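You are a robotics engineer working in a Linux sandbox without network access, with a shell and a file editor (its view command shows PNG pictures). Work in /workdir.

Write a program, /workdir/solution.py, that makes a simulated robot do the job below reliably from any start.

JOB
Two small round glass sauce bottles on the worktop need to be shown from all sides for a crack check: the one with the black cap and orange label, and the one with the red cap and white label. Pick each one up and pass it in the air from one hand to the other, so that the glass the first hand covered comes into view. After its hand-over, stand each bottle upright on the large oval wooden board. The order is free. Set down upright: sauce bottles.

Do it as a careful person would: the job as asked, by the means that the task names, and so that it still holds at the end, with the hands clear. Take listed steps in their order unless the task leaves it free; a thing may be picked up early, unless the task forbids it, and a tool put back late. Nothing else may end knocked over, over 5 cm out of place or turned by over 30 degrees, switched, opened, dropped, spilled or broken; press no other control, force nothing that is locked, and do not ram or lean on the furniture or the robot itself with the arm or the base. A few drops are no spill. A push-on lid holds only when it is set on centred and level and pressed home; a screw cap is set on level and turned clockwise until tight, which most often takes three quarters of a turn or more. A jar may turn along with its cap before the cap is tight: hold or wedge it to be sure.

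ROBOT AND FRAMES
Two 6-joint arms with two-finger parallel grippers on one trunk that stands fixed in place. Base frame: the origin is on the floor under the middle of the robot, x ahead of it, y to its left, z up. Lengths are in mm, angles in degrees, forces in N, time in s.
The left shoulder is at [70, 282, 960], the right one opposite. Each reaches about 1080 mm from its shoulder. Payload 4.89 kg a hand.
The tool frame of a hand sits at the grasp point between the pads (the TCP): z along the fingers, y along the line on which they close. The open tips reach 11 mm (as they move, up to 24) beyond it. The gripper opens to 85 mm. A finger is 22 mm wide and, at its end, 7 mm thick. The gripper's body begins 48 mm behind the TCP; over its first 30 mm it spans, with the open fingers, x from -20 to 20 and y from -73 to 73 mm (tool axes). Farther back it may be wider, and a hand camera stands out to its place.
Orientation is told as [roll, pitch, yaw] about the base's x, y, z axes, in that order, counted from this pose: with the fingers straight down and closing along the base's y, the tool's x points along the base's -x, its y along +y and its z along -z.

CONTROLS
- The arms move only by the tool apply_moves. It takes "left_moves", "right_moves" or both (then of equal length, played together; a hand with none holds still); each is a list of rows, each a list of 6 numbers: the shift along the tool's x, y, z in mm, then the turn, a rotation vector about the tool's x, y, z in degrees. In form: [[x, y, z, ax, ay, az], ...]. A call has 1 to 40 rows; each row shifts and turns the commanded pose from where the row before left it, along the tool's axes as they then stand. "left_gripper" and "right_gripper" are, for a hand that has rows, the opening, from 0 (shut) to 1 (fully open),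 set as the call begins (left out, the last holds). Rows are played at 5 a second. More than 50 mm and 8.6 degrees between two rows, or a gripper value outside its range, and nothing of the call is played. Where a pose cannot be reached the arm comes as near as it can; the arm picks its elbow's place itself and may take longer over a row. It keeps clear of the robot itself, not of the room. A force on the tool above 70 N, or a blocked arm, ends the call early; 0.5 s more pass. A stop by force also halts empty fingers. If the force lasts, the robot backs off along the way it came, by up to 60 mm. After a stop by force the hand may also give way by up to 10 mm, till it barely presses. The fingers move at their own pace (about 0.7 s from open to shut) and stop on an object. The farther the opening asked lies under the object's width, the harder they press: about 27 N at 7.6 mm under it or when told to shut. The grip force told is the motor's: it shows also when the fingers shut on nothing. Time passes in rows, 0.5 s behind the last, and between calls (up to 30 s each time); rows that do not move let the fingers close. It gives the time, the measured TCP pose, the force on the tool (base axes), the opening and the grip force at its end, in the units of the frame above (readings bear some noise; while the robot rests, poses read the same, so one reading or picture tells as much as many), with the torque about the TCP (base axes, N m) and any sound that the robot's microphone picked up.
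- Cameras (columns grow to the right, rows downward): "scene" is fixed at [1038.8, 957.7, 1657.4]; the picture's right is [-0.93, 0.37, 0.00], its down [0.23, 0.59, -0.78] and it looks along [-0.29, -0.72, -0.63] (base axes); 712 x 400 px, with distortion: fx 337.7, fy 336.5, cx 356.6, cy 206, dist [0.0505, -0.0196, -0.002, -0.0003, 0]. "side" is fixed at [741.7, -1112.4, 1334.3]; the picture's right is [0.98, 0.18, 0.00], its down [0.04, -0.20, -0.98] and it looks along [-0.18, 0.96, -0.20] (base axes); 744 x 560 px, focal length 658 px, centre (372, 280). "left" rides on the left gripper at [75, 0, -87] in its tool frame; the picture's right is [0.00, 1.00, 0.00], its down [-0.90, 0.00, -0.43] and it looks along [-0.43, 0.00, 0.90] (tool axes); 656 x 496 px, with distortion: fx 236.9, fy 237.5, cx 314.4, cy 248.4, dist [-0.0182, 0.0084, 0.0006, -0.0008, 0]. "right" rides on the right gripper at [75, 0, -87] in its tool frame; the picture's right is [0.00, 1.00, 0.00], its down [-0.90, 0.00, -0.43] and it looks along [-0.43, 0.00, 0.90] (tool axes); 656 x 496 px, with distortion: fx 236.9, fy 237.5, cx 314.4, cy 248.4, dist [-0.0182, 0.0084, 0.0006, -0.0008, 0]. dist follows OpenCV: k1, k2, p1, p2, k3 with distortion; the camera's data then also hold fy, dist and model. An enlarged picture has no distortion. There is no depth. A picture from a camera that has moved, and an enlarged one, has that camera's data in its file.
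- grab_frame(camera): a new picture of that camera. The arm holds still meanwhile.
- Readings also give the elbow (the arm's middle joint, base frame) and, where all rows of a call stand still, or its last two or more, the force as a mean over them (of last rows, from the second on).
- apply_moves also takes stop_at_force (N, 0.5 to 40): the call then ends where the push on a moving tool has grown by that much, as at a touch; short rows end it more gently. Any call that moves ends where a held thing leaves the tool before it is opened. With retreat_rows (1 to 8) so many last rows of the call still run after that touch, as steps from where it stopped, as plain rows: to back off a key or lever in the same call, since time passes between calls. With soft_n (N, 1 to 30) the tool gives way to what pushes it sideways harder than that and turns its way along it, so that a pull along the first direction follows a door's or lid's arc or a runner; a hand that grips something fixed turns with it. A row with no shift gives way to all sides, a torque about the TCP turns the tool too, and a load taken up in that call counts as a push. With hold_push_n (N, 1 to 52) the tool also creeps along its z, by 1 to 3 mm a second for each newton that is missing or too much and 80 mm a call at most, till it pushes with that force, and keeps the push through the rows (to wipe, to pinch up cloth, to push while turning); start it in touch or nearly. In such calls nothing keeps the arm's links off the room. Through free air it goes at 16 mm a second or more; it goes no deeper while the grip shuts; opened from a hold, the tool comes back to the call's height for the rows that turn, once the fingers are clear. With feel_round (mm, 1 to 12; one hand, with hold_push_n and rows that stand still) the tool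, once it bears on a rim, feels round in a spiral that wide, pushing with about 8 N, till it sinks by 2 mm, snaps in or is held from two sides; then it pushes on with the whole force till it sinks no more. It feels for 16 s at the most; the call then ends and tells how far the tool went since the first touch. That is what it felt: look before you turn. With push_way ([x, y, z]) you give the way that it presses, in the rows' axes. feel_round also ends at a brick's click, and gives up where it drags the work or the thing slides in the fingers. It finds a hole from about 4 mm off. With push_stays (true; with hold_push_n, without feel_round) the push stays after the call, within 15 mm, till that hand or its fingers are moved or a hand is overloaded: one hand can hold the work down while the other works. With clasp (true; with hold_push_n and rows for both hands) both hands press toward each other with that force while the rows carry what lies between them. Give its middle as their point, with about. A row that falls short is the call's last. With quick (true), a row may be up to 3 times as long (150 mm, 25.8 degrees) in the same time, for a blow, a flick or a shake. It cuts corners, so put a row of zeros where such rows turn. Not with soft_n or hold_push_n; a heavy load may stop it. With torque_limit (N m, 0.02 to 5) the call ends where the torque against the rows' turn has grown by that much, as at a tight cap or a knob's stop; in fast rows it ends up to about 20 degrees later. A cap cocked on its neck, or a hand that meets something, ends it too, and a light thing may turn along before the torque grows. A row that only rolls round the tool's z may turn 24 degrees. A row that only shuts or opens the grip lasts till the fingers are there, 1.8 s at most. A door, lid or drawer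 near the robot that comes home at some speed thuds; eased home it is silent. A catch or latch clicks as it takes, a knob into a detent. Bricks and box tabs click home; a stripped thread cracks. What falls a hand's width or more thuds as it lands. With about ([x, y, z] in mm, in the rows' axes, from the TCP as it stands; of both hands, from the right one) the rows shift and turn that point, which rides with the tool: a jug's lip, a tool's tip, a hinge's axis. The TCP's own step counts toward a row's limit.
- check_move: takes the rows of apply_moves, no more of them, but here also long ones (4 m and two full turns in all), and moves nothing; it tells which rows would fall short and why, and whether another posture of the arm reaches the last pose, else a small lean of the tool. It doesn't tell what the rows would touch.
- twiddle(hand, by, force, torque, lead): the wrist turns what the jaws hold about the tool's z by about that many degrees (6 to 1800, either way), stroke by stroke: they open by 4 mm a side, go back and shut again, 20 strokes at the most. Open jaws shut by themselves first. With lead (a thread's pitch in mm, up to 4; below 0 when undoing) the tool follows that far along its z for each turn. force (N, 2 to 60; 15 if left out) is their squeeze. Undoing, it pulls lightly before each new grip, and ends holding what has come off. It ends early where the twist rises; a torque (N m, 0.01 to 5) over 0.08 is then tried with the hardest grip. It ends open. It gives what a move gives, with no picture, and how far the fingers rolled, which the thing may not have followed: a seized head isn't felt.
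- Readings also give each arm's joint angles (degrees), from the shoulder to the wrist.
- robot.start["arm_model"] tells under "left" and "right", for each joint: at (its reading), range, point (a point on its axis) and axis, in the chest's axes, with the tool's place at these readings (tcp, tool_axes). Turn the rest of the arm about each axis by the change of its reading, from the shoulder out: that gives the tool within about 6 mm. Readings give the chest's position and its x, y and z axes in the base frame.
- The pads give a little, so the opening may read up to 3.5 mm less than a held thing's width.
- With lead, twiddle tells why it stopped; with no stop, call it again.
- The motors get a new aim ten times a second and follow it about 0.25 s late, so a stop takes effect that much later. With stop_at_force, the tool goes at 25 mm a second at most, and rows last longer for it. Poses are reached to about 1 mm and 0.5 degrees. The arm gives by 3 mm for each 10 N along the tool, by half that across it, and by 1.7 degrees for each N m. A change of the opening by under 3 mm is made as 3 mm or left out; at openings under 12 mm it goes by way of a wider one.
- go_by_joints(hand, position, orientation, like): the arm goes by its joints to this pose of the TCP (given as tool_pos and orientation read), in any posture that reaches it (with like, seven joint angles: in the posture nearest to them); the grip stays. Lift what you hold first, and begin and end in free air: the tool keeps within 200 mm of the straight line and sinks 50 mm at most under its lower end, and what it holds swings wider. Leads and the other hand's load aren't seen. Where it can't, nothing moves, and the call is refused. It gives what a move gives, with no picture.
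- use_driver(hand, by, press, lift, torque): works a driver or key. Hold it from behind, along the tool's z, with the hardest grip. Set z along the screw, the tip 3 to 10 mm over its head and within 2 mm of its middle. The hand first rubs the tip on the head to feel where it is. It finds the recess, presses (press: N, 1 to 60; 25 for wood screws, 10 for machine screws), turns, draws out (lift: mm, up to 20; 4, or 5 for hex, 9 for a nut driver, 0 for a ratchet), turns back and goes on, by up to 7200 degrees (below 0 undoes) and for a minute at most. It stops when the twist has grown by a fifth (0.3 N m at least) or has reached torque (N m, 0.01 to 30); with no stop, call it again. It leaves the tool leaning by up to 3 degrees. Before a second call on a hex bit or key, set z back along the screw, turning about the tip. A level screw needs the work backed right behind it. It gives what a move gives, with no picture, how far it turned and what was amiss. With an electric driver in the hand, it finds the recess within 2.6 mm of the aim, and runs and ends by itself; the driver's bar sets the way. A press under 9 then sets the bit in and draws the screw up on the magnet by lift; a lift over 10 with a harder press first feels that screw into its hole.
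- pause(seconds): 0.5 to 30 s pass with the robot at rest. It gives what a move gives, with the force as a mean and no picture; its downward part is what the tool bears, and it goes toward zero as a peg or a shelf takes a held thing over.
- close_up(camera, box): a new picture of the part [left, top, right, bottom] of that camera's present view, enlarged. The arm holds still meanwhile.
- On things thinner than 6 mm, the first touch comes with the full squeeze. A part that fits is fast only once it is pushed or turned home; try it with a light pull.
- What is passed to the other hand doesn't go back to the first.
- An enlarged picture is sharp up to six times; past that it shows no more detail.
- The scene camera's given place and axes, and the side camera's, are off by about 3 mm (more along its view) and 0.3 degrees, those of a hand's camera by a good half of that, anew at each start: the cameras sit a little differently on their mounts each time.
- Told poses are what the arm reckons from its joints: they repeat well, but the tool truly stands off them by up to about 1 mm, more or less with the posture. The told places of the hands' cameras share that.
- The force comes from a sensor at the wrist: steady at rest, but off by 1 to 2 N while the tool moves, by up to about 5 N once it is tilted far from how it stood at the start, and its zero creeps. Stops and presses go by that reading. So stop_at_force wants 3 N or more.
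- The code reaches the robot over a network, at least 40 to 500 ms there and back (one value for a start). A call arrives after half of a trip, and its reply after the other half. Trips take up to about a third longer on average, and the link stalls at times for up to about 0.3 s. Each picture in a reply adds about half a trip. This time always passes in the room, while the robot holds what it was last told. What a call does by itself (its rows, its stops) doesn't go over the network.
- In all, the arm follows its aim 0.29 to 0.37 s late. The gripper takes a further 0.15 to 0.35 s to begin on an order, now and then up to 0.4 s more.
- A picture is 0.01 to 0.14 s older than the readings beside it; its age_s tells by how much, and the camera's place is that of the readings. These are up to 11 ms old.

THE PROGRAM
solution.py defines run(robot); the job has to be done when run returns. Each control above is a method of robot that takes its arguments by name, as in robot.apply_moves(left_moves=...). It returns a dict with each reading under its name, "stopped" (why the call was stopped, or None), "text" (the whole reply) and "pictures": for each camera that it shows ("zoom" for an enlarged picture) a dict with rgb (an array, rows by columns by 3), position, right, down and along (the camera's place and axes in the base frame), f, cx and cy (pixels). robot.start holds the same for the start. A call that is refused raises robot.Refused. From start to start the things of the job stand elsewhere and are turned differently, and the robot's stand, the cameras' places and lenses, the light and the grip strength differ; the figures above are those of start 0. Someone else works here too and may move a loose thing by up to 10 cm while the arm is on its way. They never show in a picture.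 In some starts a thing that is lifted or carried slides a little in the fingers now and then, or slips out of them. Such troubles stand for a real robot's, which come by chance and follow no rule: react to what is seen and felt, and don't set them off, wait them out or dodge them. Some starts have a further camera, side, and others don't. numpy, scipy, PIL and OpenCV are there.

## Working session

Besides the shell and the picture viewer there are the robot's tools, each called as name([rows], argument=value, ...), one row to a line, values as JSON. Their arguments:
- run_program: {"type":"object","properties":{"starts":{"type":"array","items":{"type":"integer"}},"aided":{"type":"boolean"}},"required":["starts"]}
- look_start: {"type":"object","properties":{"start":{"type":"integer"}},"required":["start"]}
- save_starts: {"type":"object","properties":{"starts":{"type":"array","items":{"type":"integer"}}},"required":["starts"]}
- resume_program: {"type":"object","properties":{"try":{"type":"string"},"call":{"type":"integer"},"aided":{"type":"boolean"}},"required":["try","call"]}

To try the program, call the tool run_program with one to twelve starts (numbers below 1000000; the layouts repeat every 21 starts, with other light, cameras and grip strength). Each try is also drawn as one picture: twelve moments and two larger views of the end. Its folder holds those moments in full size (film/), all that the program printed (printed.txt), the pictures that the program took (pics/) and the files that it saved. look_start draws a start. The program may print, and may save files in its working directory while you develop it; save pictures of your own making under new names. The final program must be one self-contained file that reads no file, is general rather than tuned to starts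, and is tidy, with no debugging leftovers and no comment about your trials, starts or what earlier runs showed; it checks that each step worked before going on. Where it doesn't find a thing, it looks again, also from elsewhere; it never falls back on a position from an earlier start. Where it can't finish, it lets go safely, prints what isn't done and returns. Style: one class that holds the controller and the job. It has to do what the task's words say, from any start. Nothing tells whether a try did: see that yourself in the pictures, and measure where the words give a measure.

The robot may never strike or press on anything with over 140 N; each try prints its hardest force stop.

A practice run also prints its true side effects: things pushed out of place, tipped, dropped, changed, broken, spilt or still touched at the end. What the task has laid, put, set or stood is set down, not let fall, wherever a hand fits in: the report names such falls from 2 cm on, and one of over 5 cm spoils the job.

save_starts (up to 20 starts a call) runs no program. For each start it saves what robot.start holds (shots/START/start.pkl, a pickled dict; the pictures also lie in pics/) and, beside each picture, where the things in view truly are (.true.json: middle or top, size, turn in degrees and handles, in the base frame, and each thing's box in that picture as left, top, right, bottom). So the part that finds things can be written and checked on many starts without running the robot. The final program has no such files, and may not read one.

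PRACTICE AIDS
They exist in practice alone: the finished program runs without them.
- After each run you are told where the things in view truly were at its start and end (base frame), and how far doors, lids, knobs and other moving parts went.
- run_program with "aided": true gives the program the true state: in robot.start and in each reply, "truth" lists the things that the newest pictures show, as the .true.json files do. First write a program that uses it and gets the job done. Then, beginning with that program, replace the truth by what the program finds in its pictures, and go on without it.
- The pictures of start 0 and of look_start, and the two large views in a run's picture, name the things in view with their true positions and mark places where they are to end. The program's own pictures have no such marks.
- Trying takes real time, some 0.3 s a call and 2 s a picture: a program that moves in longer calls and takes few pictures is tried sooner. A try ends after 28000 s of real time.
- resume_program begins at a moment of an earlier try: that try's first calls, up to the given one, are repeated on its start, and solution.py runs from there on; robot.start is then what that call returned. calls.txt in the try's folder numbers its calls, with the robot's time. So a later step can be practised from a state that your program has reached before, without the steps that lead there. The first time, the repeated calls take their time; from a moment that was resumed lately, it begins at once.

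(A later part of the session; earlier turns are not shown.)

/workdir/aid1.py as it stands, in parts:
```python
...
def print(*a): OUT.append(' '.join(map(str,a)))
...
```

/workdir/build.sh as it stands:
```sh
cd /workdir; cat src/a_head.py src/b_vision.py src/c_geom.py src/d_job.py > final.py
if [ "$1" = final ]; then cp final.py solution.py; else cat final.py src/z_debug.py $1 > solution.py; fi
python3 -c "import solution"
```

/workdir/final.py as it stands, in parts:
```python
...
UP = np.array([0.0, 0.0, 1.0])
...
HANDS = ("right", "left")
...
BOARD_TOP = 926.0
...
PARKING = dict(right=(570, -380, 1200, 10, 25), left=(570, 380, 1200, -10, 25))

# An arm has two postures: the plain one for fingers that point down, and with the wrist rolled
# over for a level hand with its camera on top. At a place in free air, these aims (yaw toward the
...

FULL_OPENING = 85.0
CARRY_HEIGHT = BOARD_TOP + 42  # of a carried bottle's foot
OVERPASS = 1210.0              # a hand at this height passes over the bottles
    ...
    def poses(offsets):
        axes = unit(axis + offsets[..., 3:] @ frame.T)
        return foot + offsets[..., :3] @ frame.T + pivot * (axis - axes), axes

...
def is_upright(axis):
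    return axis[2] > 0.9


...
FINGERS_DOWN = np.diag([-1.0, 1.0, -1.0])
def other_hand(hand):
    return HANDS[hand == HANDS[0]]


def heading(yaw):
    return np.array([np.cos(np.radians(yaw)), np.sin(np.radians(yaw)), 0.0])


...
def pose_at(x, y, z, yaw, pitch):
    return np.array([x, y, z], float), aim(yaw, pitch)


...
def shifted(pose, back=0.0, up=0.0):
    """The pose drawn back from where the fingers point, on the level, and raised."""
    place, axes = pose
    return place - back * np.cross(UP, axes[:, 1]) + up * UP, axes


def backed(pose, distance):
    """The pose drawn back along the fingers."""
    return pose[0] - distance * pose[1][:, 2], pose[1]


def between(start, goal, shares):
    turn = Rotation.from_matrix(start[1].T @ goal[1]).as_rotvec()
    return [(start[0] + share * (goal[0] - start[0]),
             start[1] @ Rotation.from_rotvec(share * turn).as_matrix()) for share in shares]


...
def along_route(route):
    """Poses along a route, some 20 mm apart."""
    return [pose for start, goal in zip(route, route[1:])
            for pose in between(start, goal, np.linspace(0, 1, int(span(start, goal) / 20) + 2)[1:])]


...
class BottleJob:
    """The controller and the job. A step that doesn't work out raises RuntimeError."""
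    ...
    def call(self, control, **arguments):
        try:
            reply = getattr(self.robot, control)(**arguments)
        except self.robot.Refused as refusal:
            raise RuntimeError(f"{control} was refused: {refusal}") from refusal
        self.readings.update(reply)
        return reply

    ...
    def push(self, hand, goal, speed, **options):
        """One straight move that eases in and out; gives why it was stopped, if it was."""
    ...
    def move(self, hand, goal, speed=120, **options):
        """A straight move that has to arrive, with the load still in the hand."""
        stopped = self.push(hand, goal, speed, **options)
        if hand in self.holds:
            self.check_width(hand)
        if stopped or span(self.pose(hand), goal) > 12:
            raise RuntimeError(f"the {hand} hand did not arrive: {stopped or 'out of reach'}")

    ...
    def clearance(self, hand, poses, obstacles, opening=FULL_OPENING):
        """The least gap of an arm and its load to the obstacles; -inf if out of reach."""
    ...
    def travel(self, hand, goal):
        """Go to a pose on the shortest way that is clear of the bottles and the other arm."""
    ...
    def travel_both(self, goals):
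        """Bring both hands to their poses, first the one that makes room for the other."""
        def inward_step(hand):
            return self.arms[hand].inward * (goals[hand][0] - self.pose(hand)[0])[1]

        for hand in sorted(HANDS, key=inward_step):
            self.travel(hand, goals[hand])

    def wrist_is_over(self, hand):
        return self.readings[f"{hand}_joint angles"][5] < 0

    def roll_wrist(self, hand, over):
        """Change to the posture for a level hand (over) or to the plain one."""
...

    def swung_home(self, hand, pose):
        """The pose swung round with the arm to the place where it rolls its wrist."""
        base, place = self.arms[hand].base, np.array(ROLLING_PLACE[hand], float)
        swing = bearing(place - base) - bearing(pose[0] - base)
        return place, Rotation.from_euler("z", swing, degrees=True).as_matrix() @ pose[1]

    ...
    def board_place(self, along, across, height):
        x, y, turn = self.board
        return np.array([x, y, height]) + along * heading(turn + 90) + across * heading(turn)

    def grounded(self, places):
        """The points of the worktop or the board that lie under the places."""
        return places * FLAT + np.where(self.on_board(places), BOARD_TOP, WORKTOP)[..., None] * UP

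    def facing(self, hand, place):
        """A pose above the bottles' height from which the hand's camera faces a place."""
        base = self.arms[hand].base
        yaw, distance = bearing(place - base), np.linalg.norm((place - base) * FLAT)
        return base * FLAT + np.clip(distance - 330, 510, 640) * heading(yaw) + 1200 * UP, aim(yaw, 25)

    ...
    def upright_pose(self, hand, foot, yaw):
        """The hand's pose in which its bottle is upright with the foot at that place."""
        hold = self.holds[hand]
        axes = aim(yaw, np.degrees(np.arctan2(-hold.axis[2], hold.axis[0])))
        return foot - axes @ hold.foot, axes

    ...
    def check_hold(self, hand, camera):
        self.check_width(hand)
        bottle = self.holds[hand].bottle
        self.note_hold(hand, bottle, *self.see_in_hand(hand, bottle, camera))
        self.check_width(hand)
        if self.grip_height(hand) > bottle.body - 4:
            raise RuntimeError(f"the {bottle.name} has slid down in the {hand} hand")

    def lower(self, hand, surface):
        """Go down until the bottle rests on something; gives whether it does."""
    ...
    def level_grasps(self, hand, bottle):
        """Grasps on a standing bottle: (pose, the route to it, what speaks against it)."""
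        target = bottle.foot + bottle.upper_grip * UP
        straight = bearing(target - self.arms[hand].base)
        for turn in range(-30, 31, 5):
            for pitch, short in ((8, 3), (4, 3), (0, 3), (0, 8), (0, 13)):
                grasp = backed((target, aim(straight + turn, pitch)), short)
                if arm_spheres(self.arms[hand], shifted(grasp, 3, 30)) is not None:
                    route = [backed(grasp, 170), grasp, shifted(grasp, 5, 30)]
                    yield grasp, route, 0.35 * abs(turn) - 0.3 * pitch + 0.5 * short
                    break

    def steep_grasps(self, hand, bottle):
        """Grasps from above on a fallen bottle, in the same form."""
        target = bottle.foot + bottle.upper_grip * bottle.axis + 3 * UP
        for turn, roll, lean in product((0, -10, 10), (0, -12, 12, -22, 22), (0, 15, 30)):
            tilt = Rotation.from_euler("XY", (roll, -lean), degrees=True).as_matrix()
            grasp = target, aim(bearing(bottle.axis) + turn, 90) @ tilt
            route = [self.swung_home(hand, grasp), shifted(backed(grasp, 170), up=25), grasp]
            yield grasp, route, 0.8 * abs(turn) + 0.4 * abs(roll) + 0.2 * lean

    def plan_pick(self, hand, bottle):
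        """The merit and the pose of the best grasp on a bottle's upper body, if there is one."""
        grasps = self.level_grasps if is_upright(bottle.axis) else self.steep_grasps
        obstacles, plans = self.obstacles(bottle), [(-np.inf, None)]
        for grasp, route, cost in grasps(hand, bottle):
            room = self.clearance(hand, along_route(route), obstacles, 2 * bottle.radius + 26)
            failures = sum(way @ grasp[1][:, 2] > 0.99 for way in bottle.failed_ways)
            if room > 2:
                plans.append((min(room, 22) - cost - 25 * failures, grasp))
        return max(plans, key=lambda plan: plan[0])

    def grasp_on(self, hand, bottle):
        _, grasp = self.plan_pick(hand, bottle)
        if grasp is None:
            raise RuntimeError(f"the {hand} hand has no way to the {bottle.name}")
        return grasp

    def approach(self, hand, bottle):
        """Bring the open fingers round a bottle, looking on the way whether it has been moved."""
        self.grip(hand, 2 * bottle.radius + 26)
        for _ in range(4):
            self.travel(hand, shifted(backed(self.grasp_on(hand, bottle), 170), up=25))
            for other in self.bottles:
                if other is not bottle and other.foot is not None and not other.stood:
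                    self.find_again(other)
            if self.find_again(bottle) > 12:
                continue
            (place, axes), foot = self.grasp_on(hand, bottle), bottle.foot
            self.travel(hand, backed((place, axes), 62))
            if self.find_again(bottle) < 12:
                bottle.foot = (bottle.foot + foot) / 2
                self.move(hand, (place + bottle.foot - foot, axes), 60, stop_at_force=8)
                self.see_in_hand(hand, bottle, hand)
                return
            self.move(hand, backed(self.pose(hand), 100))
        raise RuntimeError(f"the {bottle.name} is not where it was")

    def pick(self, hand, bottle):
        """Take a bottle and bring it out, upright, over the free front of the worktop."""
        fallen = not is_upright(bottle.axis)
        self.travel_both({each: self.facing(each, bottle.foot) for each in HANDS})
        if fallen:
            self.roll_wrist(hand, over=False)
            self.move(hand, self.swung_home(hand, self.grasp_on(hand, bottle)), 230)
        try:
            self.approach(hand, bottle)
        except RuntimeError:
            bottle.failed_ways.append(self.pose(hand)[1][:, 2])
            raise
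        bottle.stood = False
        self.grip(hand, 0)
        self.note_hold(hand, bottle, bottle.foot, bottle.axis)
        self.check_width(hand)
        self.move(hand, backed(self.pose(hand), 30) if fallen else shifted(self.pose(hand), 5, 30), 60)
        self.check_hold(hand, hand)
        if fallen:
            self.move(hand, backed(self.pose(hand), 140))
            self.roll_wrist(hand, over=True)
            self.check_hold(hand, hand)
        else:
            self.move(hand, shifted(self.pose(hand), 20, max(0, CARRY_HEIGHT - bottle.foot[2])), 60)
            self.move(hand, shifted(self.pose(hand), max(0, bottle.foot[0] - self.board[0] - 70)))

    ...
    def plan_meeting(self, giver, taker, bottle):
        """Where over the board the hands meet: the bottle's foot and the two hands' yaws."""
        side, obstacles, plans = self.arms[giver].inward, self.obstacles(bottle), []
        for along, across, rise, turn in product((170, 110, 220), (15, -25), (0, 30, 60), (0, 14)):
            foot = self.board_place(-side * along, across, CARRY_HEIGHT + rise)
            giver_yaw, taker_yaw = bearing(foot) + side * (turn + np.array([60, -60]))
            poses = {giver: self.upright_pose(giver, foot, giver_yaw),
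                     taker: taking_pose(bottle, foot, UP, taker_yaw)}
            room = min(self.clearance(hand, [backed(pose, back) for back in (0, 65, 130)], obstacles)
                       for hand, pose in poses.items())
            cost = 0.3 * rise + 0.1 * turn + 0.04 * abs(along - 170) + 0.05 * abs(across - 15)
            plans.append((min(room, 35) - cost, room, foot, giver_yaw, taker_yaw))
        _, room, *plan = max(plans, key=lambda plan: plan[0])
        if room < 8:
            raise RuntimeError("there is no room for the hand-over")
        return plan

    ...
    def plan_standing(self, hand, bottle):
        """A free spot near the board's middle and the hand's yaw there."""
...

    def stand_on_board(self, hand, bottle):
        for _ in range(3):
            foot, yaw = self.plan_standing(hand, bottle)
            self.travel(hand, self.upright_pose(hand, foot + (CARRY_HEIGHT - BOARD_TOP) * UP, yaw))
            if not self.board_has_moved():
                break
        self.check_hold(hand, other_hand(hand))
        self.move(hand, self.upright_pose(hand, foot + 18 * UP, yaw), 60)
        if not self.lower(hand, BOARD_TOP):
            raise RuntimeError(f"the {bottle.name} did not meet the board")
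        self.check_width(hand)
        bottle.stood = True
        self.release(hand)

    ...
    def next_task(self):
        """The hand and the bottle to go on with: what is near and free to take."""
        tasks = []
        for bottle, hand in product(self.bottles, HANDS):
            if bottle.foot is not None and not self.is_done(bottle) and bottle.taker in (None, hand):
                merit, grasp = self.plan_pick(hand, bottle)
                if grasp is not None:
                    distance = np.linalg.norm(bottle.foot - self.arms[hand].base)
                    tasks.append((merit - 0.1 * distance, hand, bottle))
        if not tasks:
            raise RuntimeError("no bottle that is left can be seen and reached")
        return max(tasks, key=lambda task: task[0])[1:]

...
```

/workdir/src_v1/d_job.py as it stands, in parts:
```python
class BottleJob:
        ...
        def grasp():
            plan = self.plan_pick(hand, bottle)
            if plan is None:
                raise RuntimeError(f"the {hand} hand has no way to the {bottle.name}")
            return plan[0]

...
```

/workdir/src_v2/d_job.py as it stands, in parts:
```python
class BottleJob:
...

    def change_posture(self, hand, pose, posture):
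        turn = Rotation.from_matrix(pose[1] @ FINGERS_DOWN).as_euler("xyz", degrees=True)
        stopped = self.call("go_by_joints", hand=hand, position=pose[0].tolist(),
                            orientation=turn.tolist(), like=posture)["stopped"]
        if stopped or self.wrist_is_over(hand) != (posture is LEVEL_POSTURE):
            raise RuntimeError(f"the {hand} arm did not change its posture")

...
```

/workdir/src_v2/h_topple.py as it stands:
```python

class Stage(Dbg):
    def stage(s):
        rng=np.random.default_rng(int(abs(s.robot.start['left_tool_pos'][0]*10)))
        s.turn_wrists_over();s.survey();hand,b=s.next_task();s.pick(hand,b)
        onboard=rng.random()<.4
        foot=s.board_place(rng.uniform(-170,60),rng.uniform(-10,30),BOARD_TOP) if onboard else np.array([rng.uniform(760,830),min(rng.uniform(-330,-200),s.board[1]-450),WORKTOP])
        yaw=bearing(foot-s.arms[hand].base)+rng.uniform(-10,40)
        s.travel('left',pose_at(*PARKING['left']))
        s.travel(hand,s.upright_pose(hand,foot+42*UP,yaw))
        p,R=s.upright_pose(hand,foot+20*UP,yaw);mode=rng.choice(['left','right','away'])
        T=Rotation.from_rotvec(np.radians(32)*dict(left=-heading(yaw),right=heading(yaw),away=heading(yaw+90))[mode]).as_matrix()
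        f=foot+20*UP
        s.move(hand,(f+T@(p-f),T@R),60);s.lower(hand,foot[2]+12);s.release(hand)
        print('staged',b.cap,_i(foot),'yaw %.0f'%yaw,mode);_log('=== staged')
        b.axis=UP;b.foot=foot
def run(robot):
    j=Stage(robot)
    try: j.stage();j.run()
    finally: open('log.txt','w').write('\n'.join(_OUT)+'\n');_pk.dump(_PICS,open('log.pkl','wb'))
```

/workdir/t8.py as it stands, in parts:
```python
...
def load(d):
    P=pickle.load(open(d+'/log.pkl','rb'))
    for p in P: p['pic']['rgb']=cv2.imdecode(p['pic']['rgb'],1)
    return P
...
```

```bash
cd /workdir && grep -v "^    " runs/017_start1/log.txt | awk '/staged/{f=1} f' | cut -c1-210 | sed -n '18,62p'; echo; grep -v "^    " runs/017_start3/log.txt | awk '/staged/{f=1} f' | cut -c1-210 | sed -n '12,32p'
```

```text
80 183.1 roll_wrist/pick: br[617,165,949]t90 ol[704,261,900]t0 ch[1024,-73,900]t0 | R[430,7,1200] w84.7 f0 F[-0,-2,-3] | L[600,420,1229] w85.3 f0 F[-0,-4,3] 
81 188.8 roll_wrist/pick: br[617,165,949]t90 ol[704,261,900]t0 ch[1024,-73,900]t0 | R[430,7,1201] w84.7 f0 F[-0,-2,-3] | L[600,420,1230] w85.3 f0 F[0,1,-0] 
82 195.3 roll_wrist/pick: br[617,165,949]t90 ol[704,261,900]t0 ch[1024,-73,900]t0 | R[430,7,1200] w84.7 f0 F[-1,-2,-3] | L[600,420,1230] w85.3 f0 F[0,0,-0] 
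83 200.0 pick: br[617,165,949]t90 ol[704,261,900]t0 ch[1024,-73,900]t0 | R[430,7,1201] w84.7 f0 F[-0,-2,-3] | L[600,420,1230] w85.3 f0 F[-0,0,-0] 
84 201.3 grip/approach/pick: br[617,165,949]t90 ol[704,261,900]t0 ch[1024,-73,900]t0 | R[430,7,1201] w84.7 f0 F[0,-2,-3] | L[600,420,1230] w72.5 f0 F[-0,0,-0] 
85 204.7 travel/approach/pick: br[617,165,949]t90 ol[704,261,900]t0 ch[1024,-73,900]t0 | R[430,7,1200] w84.7 f0 F[-0,-2,-3] | L[619,169,1145] w72.5 f0 F[0,1,-0] 
90 209.3 travel/approach/pick: br[617,165,949]t90 ol[704,261,900]t0 ch[1024,-73,900]t0 | R[430,7,1201] w84.7 f0 F[-1,-2,-3] | L[619,168,1013] w72.5 f0 F[-0,0,0] 
93 214.9 approach/pick: br[617,165,949]t90 ol[704,261,900]t0 ch[1024,-73,900]t0 | R[430,7,1201] w84.7 f0 F[-0,-2,-3] | L[619,169,949] w72.5 f0 F[0,0,0] 
95 217.3 grip/pick: br[618,164,949]t90 ol[704,261,900]t0 ch[1024,-73,900]t0 | R[430,7,1201] w84.7 f0 F[-0,-2,-2] | L[619,169,949] w45.5 f22 F[-0,0,-0] 
96 218.8 pick: br[618,164,978]t90 ol[704,261,900]t0 ch[1024,-73,900]t0 | R[430,7,1200] w84.7 f0 F[-1,-2,-3] | L[619,169,979] w45.5 f22 F[0,0,-4] 
98 221.7 pick: br[618,164,1118]t90 ol[704,261,900]t0 ch[1024,-73,900]t0 | R[430,7,1200] w84.7 f0 F[-0,-2,-3] | L[619,169,1119] w45.5 f22 F[-0,0,-4] 
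99 226.2 travel/roll_wrist/pick: br[600,415,1230]t90 ol[704,261,900]t0 ch[1024,-73,900]t0 | R[430,7,1200] w84.7 f0 F[-1,-2,-3] | L[600,419,1230] w45.5 f22 F[0,0,-3] 
100 230.9 roll_wrist/pick: br[595,419,1230]t90 ol[704,261,900]t0 ch[1024,-73,900]t0 | R[430,7,1200] w84.7 f0 F[-1,-2,-3] | L[600,420,1230] w45.5 f22 F[-0,0,-3] 
101 237.7 roll_wrist/pick: br[604,417,1230]t90 ol[704,261,900]t0 ch[1024,-73,900]t0 | R[430,7,1200] w84.7 f0 F[-1,-2,-2] | L[600,420,1231] w45.5 f22 F[0,0,-4] 
102 243.5 roll_wrist/pick: br[600,420,1139]t15 ol[704,261,900]t0 ch[1024,-73,900]t0 | R[430,7,1200] w84.7 f0 F[-1,-1,-3] | L[600,420,1231] w45.2 f21 F[-1,-4,-1] 
103 246.6 roll_wrist/pick: br[601,420,1137]t0 ol[704,261,900]t0 ch[1024,-73,900]t0 | R[430,7,1200] w84.7 f0 F[0,-1,-3] | L[600,419,1230] w45.2 f21 F[-2,-3,-1] 
!!! RuntimeError: there is no room for the hand-over
105 257.1 lower/let_go/let_go: br[602,420,926]t0 ol[704,261,900]t0 ch[1024,-73,900]t0 | R[430,7,1200] w84.7 f0 F[-0,-1,-3] | L[601,420,1018] w45.2 f22 F[-2,-3,-0] ['stopped in row 31 (left hand): the force on t
106 258.4 lower/let_go/let_go: br[601,420,926]t0 ol[704,261,900]t0 ch[1024,-73,900]t0 | R[430,7,1200] w84.7 f0 F[-0,-1,-3] | L[601,420,1018] w45.2 f21 F[-2,-4,3] ['stopped in row 3 (left hand): the force on the
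107 259.9 grip/release/let_go/let_go: br[601,420,926]t0 ol[704,261,900]t0 ch[1024,-73,900]t0 | R[430,7,1200] w84.7 f0 F[-0,-1,-3] | L[601,420,1018] w84.7 f0 F[-2,-3,3] 
108 262.2 release/let_go/let_go: br[601,420,926]t0 ol[704,261,900]t0 ch[1024,-73,900]t0 | R[430,7,1200] w84.7 f0 F[-0,-1,-3] | L[487,420,1017] w84.7 f0 F[-2,-4,3] ["left hand out of reach, approached as far as 
109 265.1 travel/travel_both/confirm: br[601,420,926]t0 ol[704,261,900]t0 ch[1024,-73,900]t0 | R[662,-202,1200] w84.7 f0 F[-0,0,-4] | L[487,420,1017] w84.7 f0 F[-2,-4,3] 
110 268.4 travel/travel_both/confirm: br[601,420,926]t0 ol[704,261,900]t0 ch[1024,-73,900]t0 | R[662,-202,1200] w84.7 f0 F[-0,-0,-3] | L[630,127,1200] w84.7 f0 F[-1,-3,3] 
113 272.7 travel/travel_both/confirm: br[601,420,926]t0 ol[704,261,900]t0 ch[1024,-73,900]t0 | R[662,-202,1200] w84.7 f0 F[-1,0,-3] | L[479,420,1200] w84.7 f0 F[-1,-3,2] 
114 274.2 travel/travel_both/confirm: br[601,420,926]t0 ol[704,261,900]t0 ch[1024,-73,900]t0 | R[662,-202,1200] w84.7 f0 F[-0,0,-3] | L[571,419,1200] w84.7 f0 F[-2,-2,2] 
115 277.8 travel/travel_both/confirm: br[601,420,926]t0 ol[704,261,900]t0 ch[1024,-73,900]t0 | R[408,117,1201] w84.7 f0 F[-1,-2,-2] | L[570,419,1199] w84.7 f0 F[-2,-2,2] 
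118 283.3 travel/travel_both/look_from: br[601,420,926]t0 ol[704,261,900]t0 ch[1024,-73,900]t0 | R[602,-400,1190] w84.7 f0 F[-1,-0,-3] | L[570,419,1199] w84.7 f0 F[-1,-2,2] 
119 285.4 travel/travel_both/look_from: br[601,420,926]t0 ol[704,261,900]t0 ch[1024,-73,900]t0 | R[601,-400,1190] w84.7 f0 F[-0,0,-3] | L[560,230,1200] w84.7 f0 F[-0,-2,1] 
122 288.1 travel/travel_both/look_from: br[601,420,926]t0 ol[704,261,900]t0 ch[1024,-73,900]t0 | R[601,-400,1190] w84.7 f0 F[-0,-0,-4] | L[640,170,1200] w84.7 f0 F[-0,-2,2] 
123 290.2 travel/travel_both/look_from: br[601,420,926]t0 ol[704,261,900]t0 ch[1024,-73,900]t0 | R[620,-200,1190] w84.7 f0 F[-0,0,-3] | L[640,170,1200] w84.7 f0 F[-0,-2,2] 
127 296.4 travel/travel_both/confirm: br[601,420,926]t0 ol[704,261,900]t0 ch[1024,-73,900]t0 | R[620,-200,1190] w84.7 f0 F[-0,0,-3] | L[570,424,1199] w84.7 f0 F[-1,-2,2] 
128 299.9 travel/travel_both/confirm: br[601,420,926]t0 ol[704,261,900]t0 ch[1024,-73,900]t0 | R[407,119,1202] w84.7 f0 F[-1,-2,-2] | L[570,424,1199] w84.7 f0 F[-1,-2,2] 
131 302.3 travel/travel_both/pick: br[601,420,926]t0 ol[704,261,900]t0 ch[1024,-73,900]t0 | R[407,119,1202] w84.7 f0 F[-0,-2,-2] | L[571,420,1200] w84.7 f0 F[-1,-2,2] 
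132 303.6 grip/approach/pick: br[601,420,926]t0 ol[704,261,900]t0 ch[1024,-73,900]t0 | R[407,119,1202] w84.7 f0 F[-0,-2,-2] | L[571,420,1200] w72.8 f0 F[-1,-2,2] 
!!! RuntimeError: the left hand has no clear way
133 307.9 travel/travel_both/confirm: br[601,420,926]t0 ol[704,261,900]t0 ch[1024,-73,900]t0 | R[663,-203,1199] w84.7 f0 F[0,0,-3] | L[571,420,1200] w72.8 f0 F[-1,-2,2] 
134 310.8 travel/travel_both/confirm: br[601,420,926]t0 ol[704,261,900]t0 ch[1024,-73,900]t0 | R[663,-203,1200] w84.7 f0 F[-0,0,-3] | L[629,128,1199] w72.8 f0 F[-1,-3,2] 
137 314.8 travel/travel_both/confirm: br[601,420,926]t0 ol[704,261,900]t0 ch[1024,-73,900]t0 | R[663,-202,1200] w84.7 f0 F[-0,-0,-4] | L[570,420,1200] w72.8 f0 F[-1,-2,2] 
138 318.5 travel/travel_both/confirm: br[601,420,926]t0 ol[704,261,900]t0 ch[1024,-73,900]t0 | R[407,120,1198] w84.7 f0 F[-0,-2,-2] | L[570,420,1200] w72.8 f0 F[-1,-3,2] 
141 320.4 grip/approach/pick: br[601,420,926]t0 ol[704,261,900]t0 ch[1024,-73,900]t0 | R[407,120,1198] w84.7 f0 F[-1,-2,-3] | L[570,420,1200] w72.8 f0 F[-1,-2,2] 
!!! RuntimeError: the left hand has no clear way
142 324.7 travel/travel_both/confirm: br[601,420,926]t0 ol[704,261,900]t0 ch[1024,-73,900]t0 | R[663,-202,1199] w84.7 f0 F[-1,-0,-4] | L[571,420,1200] w72.8 f0 F[-2,-3,2] 
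143 327.6 travel/travel_both/confirm: br[601,420,926]t0 ol[704,261,900]t0 ch[1024,-73,900]t0 | R[663,-202,1199] w84.7 f0 F[-1,0,-4] | L[629,128,1200] w72.8 f0 F[-1,-2,3] 
146 331.4 travel/travel_both/confirm: br[601,420,926]t0 ol[704,261,900]t0 ch[1024,-73,900]t0 | R[663,-202,1199] w84.7 f0 F[-1,0,-3] | L[571,420,1201] w72.8 f0 F[-1,-3,2] 
147 335.1 travel/travel_both/confirm: br[601,420,926]t0 ol[704,261,900]t0 ch[1024,-73,900]t0 | R[405,118,1199] w84.7 f0 F[-0,-2,-3] | L[571,420,1201] w72.8 f0 F[-2,-2,2] 

69 142.9 travel/travel_both/look_from: br[757,87,949]t90 ol[695,233,900]t0 ch[1056,-66,900]t0 | R[621,-560,1189] w85.3 f0 F[-2,-2,2] | L[500,189,1199] w85.3 f0 F[1,-1,1] 
70 146.5 travel/travel_both/look_from: br[757,87,949]t90 ol[695,233,900]t0 ch[1056,-66,900]t0 | R[500,-190,1200] w85.3 f0 F[-1,-2,2] | L[500,190,1199] w85.3 f0 F[0,-2,1] 
74 178.6 travel/travel_both/confirm: br[757,87,949]t90 ol[695,233,900]t0 ch[1056,-66,900]t0 | R[500,-190,1200] w85.3 f0 F[-1,-2,2] | L[543,255,1200] w85.3 f0 F[0,-2,2] 
75 180.6 travel/travel_both/confirm: br[757,87,949]t90 ol[695,233,900]t0 ch[1056,-66,900]t0 | R[558,-40,1199] w85.3 f0 F[-2,-1,3] | L[543,255,1200] w85.3 f0 F[0,-2,2] 
78 185.6 travel/roll_wrist/pick: br[757,87,949]t90 ol[695,233,900]t0 ch[1056,-66,900]t0 | R[557,-40,1199] w85.3 f0 F[-2,-1,3] | L[600,420,1230] w85.3 f0 F[2,-3,1] 
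79 186.8 roll_wrist/pick: br[757,87,949]t90 ol[695,233,900]t0 ch[1056,-66,900]t0 | R[557,-40,1199] w85.3 f0 F[-2,-1,3] | L[600,420,1230] w85.3 f0 F[1,-3,2] 
80 189.9 roll_wrist/pick: br[757,87,949]t90 ol[695,233,900]t0 ch[1056,-66,900]t0 | R[557,-40,1199] w85.3 f0 F[-2,-1,3] | L[600,420,1229] w85.3 f0 F[1,-4,5] 
81 192.1 roll_wrist/pick: br[757,87,949]t90 ol[695,233,900]t0 ch[1056,-66,900]t0 | R[557,-40,1199] w85.3 f0 F[-1,-1,3] | L[600,420,1229] w85.3 f0 F[1,-4,4] ["left hand out of reach, approached as far as the arm
!!! RuntimeError: the left hand did not arrive: out of reach
82 194.3 travel/travel_both/confirm: br[757,87,949]t90 ol[695,233,900]t0 ch[1056,-66,900]t0 | R[663,-205,1200] w85.3 f0 F[-2,-2,2] | L[600,420,1229] w85.3 f0 F[1,-4,4] 
!!! RuntimeError: the left hand has no clear way
!!! RuntimeError: the left hand has no clear way
!!! RuntimeError: the left hand has no clear way
!!! RuntimeError: the left hand has no clear way
!!! RuntimeError: the left hand has no clear way
!!! RuntimeError: the left hand has no clear way
!!! RuntimeError: the left hand has no clear way
!!! RuntimeError: the left hand has no clear way
!!! RuntimeError: the left hand has no clear way
!!! RuntimeError: the left hand has no clear way
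!!! RuntimeError: the left hand has no clear way
```

```bash
cd /workdir && grep -n "^8[0-2] " runs/017_start3/log.txt | cut -c150-; grep -n "^ *8[0-2]" runs/017_start3/calls.txt | cut -c1-400; cat kin.py | head -50
```

```text
F[1,-4,5] 
F[1,-4,4] ["left hand out of reach, approached as far as the arm can: row 7 (row 7: the arm can't take that pose from this"]
9] w85.3 f0 F[1,-4,4] 
80:80 189.9 s apply_moves
81:81 192.1 s apply_moves
82:82 194.3 s apply_moves
import numpy as np, pickle
from scipy.spatial.transform import Rotation as Rot
R0=np.diag([-1.,1,-1])
def ori2R(o): return Rot.from_euler('xyz',o,degrees=True).as_matrix()@R0
def R2ori(R): return Rot.from_matrix(R@R0.T).as_euler('xyz',degrees=True)
def aimR(yaw,pitch):
    y,p=np.radians([yaw,pitch])
    z=np.array([np.cos(y)*np.cos(p),np.sin(y)*np.cos(p),-np.sin(p)])
    yy=np.array([np.sin(y),-np.cos(y),0])
    return np.column_stack([np.cross(yy,z),yy,z])
class Arm:
    def __init__(s,start,hand):
        m=start['arm_model'][hand]; c=np.array(start['chest position'])
        s.idx=[0,1,3,4,5,6]
        s.at=np.array(m['at'])[s.idx]; s.rng=np.array(m['range'])[s.idx]
        s.pt=np.array(m['point'])[s.idx]+c; s.ax=np.array(m['axis'])[s.idx]; s.ax/=np.linalg.norm(s.ax,axis=1)[:,None]
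        s.tcp=np.array(m['tcp'])+c; s.R=Rot.from_matrix(np.array(m['tool_axes']).T).as_matrix()
    def fk(s,q):
        R=np.eye(3);t=np.zeros(3);P=[];A=[]
        Rs=Rot.from_rotvec(s.ax*np.radians(np.array(q)-s.at)[:,None]).as_matrix()
        for i in range(6):
            P.append(R@s.pt[i]+t);A.append(R@s.ax[i])
            t=t+R@(s.pt[i]-Rs[i]@s.pt[i]);R=R@Rs[i]
        return R@s.tcp+t,R@s.R,np.array(P),np.array(A)
    def ik(s,p,R,q):
        q=np.array(q,float)
        for it in range(80):
            pp,RR,P,A=s.fk(q)
            e=np.r_[(p-pp)/300,Rot.from_matrix(R@RR.T).as_rotvec()]
            if np.abs(e).max()<1e-4: return q
            J=np.vstack([np.cross(A,pp-P).T/300,A.T])
            d=np.degrees(J.T@np.linalg.solve(J@J.T+1e-4*np.eye(6),e))
            q=np.clip(q+d*min(1,20/np.abs(d).max()),s.rng[:,0],s.rng[:,1])
        return None
```

```bash
cd /workdir && python3 - <<'E'
p='src/a_head.py';s=open(p).read()
a=s.index('# An arm has two');b=s.index('FULL_OPENING')
s=s[:a]+'''# An arm has two postures: the plain one for fingers that point down, and one with the wrist rolled
# over for a level hand with its camera on top. At a place in free air, these aims (yaw toward the
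# other arm, pitch) lead from each to where the two lie a small turn of one joint apart.
ROLLING_PLACE = dict(right=(600, -420, 1230), left=(600, 420, 1230))
PLAIN_AIMS = ((166, 90), (46, 90), (46, 20))
ROLLED_AIMS = ((0, 0), (46, -20))

'''+s[b:]
open(p,'w').write(s)

p='src/d_job.py';s=open(p).read()
a=s.index('    def wrist_is_over');b=s.index('    def swung_home')
s=s[:a]+'''    def is_rolled(self, hand):
        return self.readings[f"{hand}_joint angles"][5] < 0

    def change_posture(self, hand, rolled):
        """Roll a wrist over, or back, unless it is so already."""
        if self.is_rolled(hand) == rolled:
            return
        way_in, way_out = (
            [pose_at(*ROLLING_PLACE[hand], self.arms[hand].inward * yaw, pitch) for yaw, pitch in aims]
            for aims in ((PLAIN_AIMS, ROLLED_AIMS) if rolled else (ROLLED_AIMS, PLAIN_AIMS)))
        if not rolled:
            self.travel(hand, way_in.pop(0))
        elif self.pose(hand)[0][2] < OVERPASS - 70:
            self.travel(hand, self.swung_home(hand, self.pose(hand)))
        for pose in way_in:
            self.move(hand, pose, 200)
        place, axes = way_out.pop()
        turn = Rotation.from_matrix(axes @ FINGERS_DOWN).as_euler("xyz", degrees=True)
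        like = np.multiply(self.readings[f"{hand}_joint angles"], (1, 1, 1, 1, 1, -1, 1))
        self.call("go_by_joints", hand=hand, position=place.tolist(), orientation=turn.tolist(),
                  like=like.tolist())
        if self.is_rolled(hand) != rolled:
            raise RuntimeError(f"the {hand} arm did not change its posture")
        for pose in reversed(way_out):
            self.move(hand, pose, 200)

'''+s[b:]
s=s.replace('roll_wrist(hand, over=','change_posture(hand, rolled=')
s=s.replace('''            foot = self.board_place(-side * along, across, CARRY_HEIGHT + rise)
''','''            foot = self.board_place(-np.copysign(along, self.board[1]), across, CARRY_HEIGHT + rise)
''')
s=s.replace("route = [backed(grasp, 170), grasp, shifted(grasp, 5, 30)]","route = [standoff(grasp), backed(grasp, 62), grasp, shifted(grasp, 5, 30)]")
s=s.replace("route = [self.swung_home(hand, grasp), shifted(backed(grasp, 170), up=25), grasp]","route = [self.swung_home(hand, grasp), standoff(grasp), grasp]")
s=s.replace("room = self.clearance(hand, along_route(route), obstacles, 2 * bottle.radius + 26)","poses = [route[0], *along_route(route)]\n            room = self.clearance(hand, poses, obstacles, 2 * bottle.radius + 26)")
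s=s.replace("self.travel(hand, shifted(backed(self.grasp_on(hand, bottle), 170), up=25))","self.travel(hand, standoff(self.grasp_on(hand, bottle)))")
s=s.replace('''        fallen = not is_upright(bottle.axis)
        self.travel_both({each: self.facing(each, bottle.foot) for each in HANDS})
        if fallen:
            self.change_posture(hand, rolled=False)
            self.move(hand, self.swung_home(hand, self.grasp_on(hand, bottle)), 230)
        try:
            self.approach(hand, bottle)
        except RuntimeError:
            bottle.failed_ways.append(self.pose(hand)[1][:, 2])
            raise
''','''        fallen, grasp = not is_upright(bottle.axis), self.grasp_on(hand, bottle)
        try:
            self.travel_both({each: self.facing(each, bottle.foot) for each in HANDS})
            if fallen:
                self.change_posture(hand, rolled=False)
                self.move(hand, self.swung_home(hand, grasp), 230)
            self.approach(hand, bottle)
        except RuntimeError:
            bottle.failed_ways.append(grasp[1][:, 2])
            raise
''')
s=s.replace('''            self.change_posture(hand, rolled=True)
            self.check_hold(hand, hand)
''','''            self.change_posture(hand, rolled=True)
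            self.travel(other_hand(hand), pose_at(*PARKING[other_hand(hand)]))
            self.hover_over_board(hand, bottle)
            self.check_hold(hand, hand)
''')
s=s.replace('''    def stand_on_board(self, hand, bottle):
        for _ in range(3):
            foot, yaw = self.plan_standing(hand, bottle)
            self.travel(hand, self.upright_pose(hand, foot + (CARRY_HEIGHT - BOARD_TOP) * UP, yaw))
''','''    def hover_over_board(self, hand, bottle):
        foot, yaw = self.plan_standing(hand, bottle)
        self.travel(hand, self.upright_pose(hand, foot + (CARRY_HEIGHT - BOARD_TOP) * UP, yaw))
        return foot, yaw

    def stand_on_board(self, hand, bottle):
        for _ in range(3):
            foot, yaw = self.hover_over_board(hand, bottle)
''')
s=s.replace("tasks.append((merit - 0.1 * distance, hand, bottle))","tasks.append((merit - 0.1 * distance - 10 * len(bottle.failed_ways), hand, bottle))")
open(p,'w').write(s)
p='src/c_geom.py';s=open(p).read()
s=s.replace('''def between(''','''def standoff(grasp):
    """Where the hand halts for a look before it goes in."""
    return shifted(backed(grasp, 170), up=25)


def between(''')
open(p,'w').write(s)
p='src/h_topple.py';s=open(p).read()
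s=s.replace("roll_wrist","change_posture")
open(p,'w').write(s)
E
sh build.sh; cat > t18.py <<'E'
import pickle,sys
from final import *
st=pickle.load(open('shots/0/start.pkl','rb'))
J=BottleJob(SimpleNamespace(start=st));J.board=np.array([740,250,0.]);B=J.bottles[1]
for ax,name in ((UP,'standing'),(heading(0),'lying+x'),(heading(180),'lying-x'),(heading(90),'lying+y'),(heading(-90),'lying-y')):
  print(name)
  for x in range(1100,550,-70):
    row=''
    for y in range(600,-601,-100):
        B.foot=J.grounded(np.array([x,y,0.]));B.axis=ax
        if ax[2]<.5: B.foot=B.foot+23*UP-60*ax
        row+=''.join(h[0] if J.plan_pick(h,B)[1] is not None else '.' for h in HANDS[::-1])+' '
    print(x,row)
E
python3 t18.py
```

```text
standing
1100 l. l. l. l. l. .. .. .. .r .r .r .r .r 
1030 l. l. l. l. l. l. lr .r .r .r .r .r .r 
960 l. l. l. l. l. lr lr lr .r .r .r .r .r 
890 l. l. l. l. lr lr lr lr lr .r .r .r .r 
820 l. l. l. lr lr lr lr lr lr lr .r .r .r 
750 l. l. l. lr lr lr lr lr lr lr .r .r .r 
680 l. l. lr lr lr lr lr lr lr lr lr .r .r 
610 l. l. lr lr lr lr lr lr lr lr lr .r .r 
lying+x
1100 .. .. .. .. .. .. .. .. .. .. .. .. .. 
1030 .. .. .. .. .. .. .. .. .. .. .. .. .. 
960 .. .. .. .. .. .. .. .. .. .. .. .. .. 
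890 l. l. .. .. .. .. .. .. .. .. .. .r .r 
820 l. l. l. l. .. l. lr .r .r .r .r .r .r 
750 l. l. l. l. l. lr lr lr lr .r .r .r .r 
680 l. l. l. l. lr lr lr lr lr lr .r .r .r 
610 l. l. l. lr lr lr lr lr lr lr .r .r .r 
lying-x
1100 l. l. l. l. l. .. .. .. .r .r .r .r .r 
1030 l. l. l. l. l. l. lr .r .r .r .r .r .r 
960 l. l. l. l. l. lr lr lr .r .r .r .r .r 
890 l. l. l. l. lr lr lr lr lr .r .r .r .r 
820 l. l. l. lr lr lr lr lr lr lr .r .r .r 
750 l. l. l. lr lr lr lr lr lr lr .r .r .r 
680 l. l. lr lr lr lr lr lr lr lr lr .r .r 
610 l. l. lr lr lr lr lr lr lr lr lr .r .r 
lying+y
1100 .. .. .. .. .. .. .. .. .. .. .. .. .. 
1030 l. l. l. l. l. l. .. .. .. .r .r .r .r 
960 l. l. l. l. l. l. l. lr .r .r .r .r .r 
890 l. l. l. l. l. l. lr lr lr .r .r .r .r 
820 l. l. l. l. l. lr lr lr lr lr .r .r .r 
750 l. l. l. l. lr lr lr lr lr lr .r .r .r 
680 l. l. l. l. lr lr lr lr lr lr lr .r .r 
610 l. l. l. lr lr lr lr lr lr lr lr .r .r 
lying-y
1100 .. .. .. .. .. .. .. .. .. .. .. .. .. 
1030 l. l. l. l. .. .. .. .r .r .r .r .r .r 
960 l. l. l. l. l. lr .r .r .r .r .r .r .r 
890 l. l. l. l. lr lr lr .r .r .r .r .r .r 
820 l. l. l. lr lr lr lr lr .r .r .r .r .r 
750 l. l. l. lr lr lr lr lr lr .r .r .r .r 
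680 l. l. lr lr lr lr lr lr lr .r .r .r .r 
610 l. l. lr lr lr lr lr lr lr lr .r .r .r 
```

```bash
cd /workdir && sh build.sh src/h_topple.py
```

```text
(no output)
```

run_program(starts=[1,3,4,5,6,7], aided=true)

```text
start 1: the program crashed; ended at 13 s after 4 calls; force stops 0; side effects: none; picture: runs/018_start1/film.png
truly, at the start (base frame, mm): brown sauce bottle middle [832.0, -121.0, 995.0], turned -125.0 degrees; olive wood board middle [704.0, 261.0, 913.0], turned 2.0 degrees; chilli sauce bottle middle [1024.0, -73.0, 980.0], turned -92.0 degrees
truly, at the end (base frame, mm): brown sauce bottle middle [832.0, -121.0, 995.0], turned -125.0 degrees; olive wood board middle [704.0, 261.0, 913.0], turned 2.0 degrees; chilli sauce bottle middle [1024.0, -73.0, 980.0], turned -92.0 degrees
Traceback (most recent call last):
  File "solution.py", line 466, in call
    reply = getattr(self.robot, control)(**arguments)
Refused: it found no way there; nothing moved

The above exception was the direct cause of the following exception:

Traceback (most recent call last):
  File "solution.py", line 1062, in run
    try: j.stage();j.run()
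         ~~~~~~~^^
  File "solution.py", line 1048, in stage
    s.change_posture('right',True);s.change_posture('left',True);s.survey();hand,b=s.next_task();s.pick(hand,b)
    ~~~~~~~~~~~~~~~~^^^^^^^^^^^^^^
  File "solution.py", line 574, in change_posture
    self.call("go_by_joints", hand=hand, position=place.tolist(), orientation=turn.tolist(),
    ~~~~~~~~~^^^^^^^^^^^^^^^^^^^^^^^^^^^^^^^^^^^^^^^^^^^^^^^^^^^^^^^^^^^^^^^^^^^^^^^^^^^^^^^
  File "solution.py", line 1028, in call
    r=super().call(control,**a);s.n=getattr(s,'n',0)+1
  File "solution.py", line 468, in call
    raise RuntimeError(f"{control} was refused: {refusal}") from refusal
RuntimeError: go_by_joints was refused: it found no way there; nothing moved

start 3: the program crashed; ended at 14 s after 4 calls; force stops 0; side effects: none; picture: runs/018_start3/film.png
truly, at the start (base frame, mm): brown sauce bottle middle [942.0, -104.0, 995.0], turned -164.0 degrees; olive wood board middle [695.0, 233.0, 913.0], turned -6.0 degrees; chilli sauce bottle middle [1056.0, -66.0, 980.0], turned -170.0 degrees
truly, at the end (base frame, mm): brown sauce bottle middle [942.0, -104.0, 995.0], turned -164.0 degrees; olive wood board middle [695.0, 233.0, 913.0], turned -6.0 degrees; chilli sauce bottle middle [1056.0, -66.0, 980.0], turned -170.0 degrees
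Traceback (most recent call last):
  File "solution.py", line 466, in call
    reply = getattr(self.robot, control)(**arguments)
Refused: it found no way there; nothing moved

The above exception was the direct cause of the following exception:

Traceback (most recent call last):
  File "solution.py", line 1062, in run
    try: j.stage();j.run()
         ~~~~~~~^^
  File "solution.py", line 1048, in stage
    s.change_posture('right',True);s.change_posture('left',True);s.survey();hand,b=s.next_task();s.pick(hand,b)
    ~~~~~~~~~~~~~~~~^^^^^^^^^^^^^^
  File "solution.py", line 574, in change_posture
    self.call("go_by_joints", hand=hand, position=place.tolist(), orientation=turn.tolist(),
    ~~~~~~~~~^^^^^^^^^^^^^^^^^^^^^^^^^^^^^^^^^^^^^^^^^^^^^^^^^^^^^^^^^^^^^^^^^^^^^^^^^^^^^^^
  File "solution.py", line 1028, in call
    r=super().call(control,**a);s.n=getattr(s,'n',0)+1
  File "solution.py", line 468, in call
    raise RuntimeError(f"{control} was refused: {refusal}") from refusal
RuntimeError: go_by_joints was refused: it found no way there; nothing moved

start 4: the program crashed; ended at 14 s after 4 calls; force stops 0; side effects: none; picture: runs/018_start4/film.png
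truly, at the start (base frame, mm): brown sauce bottle middle [966.0, -395.0, 995.0], turned 140.0 degrees; olive wood board middle [748.0, -18.0, 913.0], turned -2.0 degrees; chilli sauce bottle middle [1018.0, -151.0, 980.0], turned 97.0 degrees
truly, at the end (base frame, mm): brown sauce bottle middle [966.0, -395.0, 995.0], turned 140.0 degrees; olive wood board middle [748.0, -18.0, 913.0], turned -2.0 degrees; chilli sauce bottle middle [1018.0, -151.0, 980.0], turned 97.0 degrees
Traceback (most recent call last):
  File "solution.py", line 466, in call
    reply = getattr(self.robot, control)(**arguments)
Refused: it found no way there; nothing moved

The above exception was the direct cause of the following exception:

Traceback (most recent call last):
  File "solution.py", line 1062, in run
    try: j.stage();j.run()
         ~~~~~~~^^
  File "solution.py", line 1048, in stage
    s.change_posture('right',True);s.change_posture('left',True);s.survey();hand,b=s.next_task();s.pick(hand,b)
    ~~~~~~~~~~~~~~~~^^^^^^^^^^^^^^
  File "solution.py", line 574, in change_posture
    self.call("go_by_joints", hand=hand, position=place.tolist(), orientation=turn.tolist(),
    ~~~~~~~~~^^^^^^^^^^^^^^^^^^^^^^^^^^^^^^^^^^^^^^^^^^^^^^^^^^^^^^^^^^^^^^^^^^^^^^^^^^^^^^^
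  File "solution.py", line 1028, in call
    r=super().call(control,**a);s.n=getattr(s,'n',0)+1
  File "solution.py", line 468, in call
    raise RuntimeError(f"{control} was refused: {refusal}") from refusal
RuntimeError: go_by_joints was refused: it found no way there; nothing moved

start 5: the program crashed; ended at 13 s after 4 calls; force stops 0; side effects: none; picture: runs/018_start5/film.png
truly, at the start (base frame, mm): brown sauce bottle middle [899.0, -374.0, 995.0], turned 42.0 degrees; olive wood board middle [744.0, 141.0, 913.0], turned -1.0 degrees; chilli sauce bottle middle [972.0, -198.0, 980.0], turned 62.0 degrees
truly, at the end (base frame, mm): brown sauce bottle middle [899.0, -374.0, 995.0], turned 42.0 degrees; olive wood board middle [744.0, 141.0, 913.0], turned -1.0 degrees; chilli sauce bottle middle [972.0, -198.0, 980.0], turned 62.0 degrees
Traceback (most recent call last):
  File "solution.py", line 466, in call
    reply = getattr(self.robot, control)(**arguments)
Refused: it found no way there; nothing moved

The above exception was the direct cause of the following exception:

Traceback (most recent call last):
  File "solution.py", line 1062, in run
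    try: j.stage();j.run()
         ~~~~~~~^^
  File "solution.py", line 1048, in stage
    s.change_posture('right',True);s.change_posture('left',True);s.survey();hand,b=s.next_task();s.pick(hand,b)
    ~~~~~~~~~~~~~~~~^^^^^^^^^^^^^^
  File "solution.py", line 574, in change_posture
    self.call("go_by_joints", hand=hand, position=place.tolist(), orientation=turn.tolist(),
    ~~~~~~~~~^^^^^^^^^^^^^^^^^^^^^^^^^^^^^^^^^^^^^^^^^^^^^^^^^^^^^^^^^^^^^^^^^^^^^^^^^^^^^^^
  File "solution.py", line 1028, in call
    r=super().call(control,**a);s.n=getattr(s,'n',0)+1
  File "solution.py", line 468, in call
    raise RuntimeError(f"{control} was refused: {refusal}") from refusal
RuntimeError: go_by_joints was refused: it found no way there; nothing moved

start 6: the program crashed; ended at 13 s after 4 calls; force stops 0; side effects: none; picture: runs/018_start6/film.png
truly, at the start (base frame, mm): brown sauce bottle middle [1067.0, -201.0, 995.0], turned -148.0 degrees; olive wood board middle [800.0, 180.0, 913.0], turned -177.0 degrees; chilli sauce bottle middle [991.0, -201.0, 980.0], turned 85.0 degrees
truly, at the end (base frame, mm): brown sauce bottle middle [1067.0, -201.0, 995.0], turned -148.0 degrees; olive wood board middle [800.0, 180.0, 913.0], turned -177.0 degrees; chilli sauce bottle middle [991.0, -201.0, 980.0], turned 85.0 degrees
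Traceback (most recent call last):
  File "solution.py", line 466, in call
    reply = getattr(self.robot, control)(**arguments)
Refused: it found no way there; nothing moved

The above exception was the direct cause of the following exception:

Traceback (most recent call last):
  File "solution.py", line 1062, in run
    try: j.stage();j.run()
         ~~~~~~~^^
  File "solution.py", line 1048, in stage
    s.change_posture('right',True);s.change_posture('left',True);s.survey();hand,b=s.next_task();s.pick(hand,b)
    ~~~~~~~~~~~~~~~~^^^^^^^^^^^^^^
  File "solution.py", line 574, in change_posture
    self.call("go_by_joints", hand=hand, position=place.tolist(), orientation=turn.tolist(),
    ~~~~~~~~~^^^^^^^^^^^^^^^^^^^^^^^^^^^^^^^^^^^^^^^^^^^^^^^^^^^^^^^^^^^^^^^^^^^^^^^^^^^^^^^
  File "solution.py", line 1028, in call
    r=super().call(control,**a);s.n=getattr(s,'n',0)+1
  File "solution.py", line 468, in call
    raise RuntimeError(f"{control} was refused: {refusal}") from refusal
RuntimeError: go_by_joints was refused: it found no way there; nothing moved

start 7: the program crashed; ended at 14 s after 4 calls; force stops 0; side effects: none; picture: runs/018_start7/film.png
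truly, at the start (base frame, mm): brown sauce bottle middle [934.0, -226.0, 995.0], turned 140.0 degrees; olive wood board middle [750.0, 180.0, 913.0], turned -177.0 degrees; chilli sauce bottle middle [1017.0, -142.0, 980.0], turned -72.0 degrees
truly, at the end (base frame, mm): brown sauce bottle middle [934.0, -226.0, 995.0], turned 140.0 degrees; olive wood board middle [750.0, 180.0, 913.0], turned -177.0 degrees; chilli sauce bottle middle [1017.0, -142.0, 980.0], turned -72.0 degrees
Traceback (most recent call last):
  File "solution.py", line 466, in call
    reply = getattr(self.robot, control)(**arguments)
Refused: it found no way there; nothing moved

The above exception was the direct cause of the following exception:

Traceback (most recent call last):
  File "solution.py", line 1062, in run
    try: j.stage();j.run()
         ~~~~~~~^^
  File "solution.py", line 1048, in stage
    s.change_posture('right',True);s.change_posture('left',True);s.survey();hand,b=s.next_task();s.pick(hand,b)
    ~~~~~~~~~~~~~~~~^^^^^^^^^^^^^^
  File "solution.py", line 574, in change_posture
    self.call("go_by_joints", hand=hand, position=place.tolist(), orientation=turn.tolist(),
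    ~~~~~~~~~^^^^^^^^^^^^^^^^^^^^^^^^^^^^^^^^^^^^^^^^^^^^^^^^^^^^^^^^^^^^^^^^^^^^^^^^^^^^^^^
  File "solution.py", line 1028, in call
    r=super().call(control,**a);s.n=getattr(s,'n',0)+1
  File "solution.py", line 468, in call
    raise RuntimeError(f"{control} was refused: {refusal}") from refusal
RuntimeError: go_by_joints was refused: it found no way there; nothing moved
```

```bash
cd /workdir && cp final.py solution.py && cat >> solution.py <<'E'

def run(robot):
    J=BottleJob(robot);h='right';A=J.arms[h]
    print('sing',90-np.degrees(np.arcsin((A.hand+A.offset)/540)),A.hand,A.offset)
    P=lambda y,p:pose_at(600,-420,1230,y,p)
    def rows(poses): return [np.round([*(R.T@(q-p)),*Rotation.from_matrix(R.T@S).as_rotvec(degrees=True)],4).tolist() for (p,R),(q,S) in zip(poses,poses[1:])]
    def table(sg):
        print(J.readings[h+'_joint angles'],J.readings[h+'_orientation'])
        for step,off in ((8,0),(8,2),(8,4),(4,0),(4,2),(2,0),(2,1),(1,0)):
            line=''
            for dy in (-3,-2,-1.5,-1,-.5,0,.5,1,1.5,2,3):
                ps=[J.pose(h)]+[P(46+dy,sg*p) for p in np.arange(16+off,-19,-step)]+[P(46,-sg*p) for p in (20,28,36)]
                if len(ps)>40: ps=ps[:40]
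                r=robot.check_move(right_moves=rows(ps))
                if not line and step==8 and off==0: print(r['text'][:600],[k for k in r])
                line+=' X' if 'short' in r['text'] and 'no row' not in r['text'].lower() or "can't" in r['text'] else ' .'
            print(step,off,line)
    for y,p in ((166,90),(46,90),(46,20)): J.push(h,P(y,p),200)
    table(1)
    print(robot.check_move(right_moves=rows([J.pose(h),P(46,-20)]))['text'])
    J.push(h,P(46,-20),200)
    table(-1)
E
```

```text
(no output)
```

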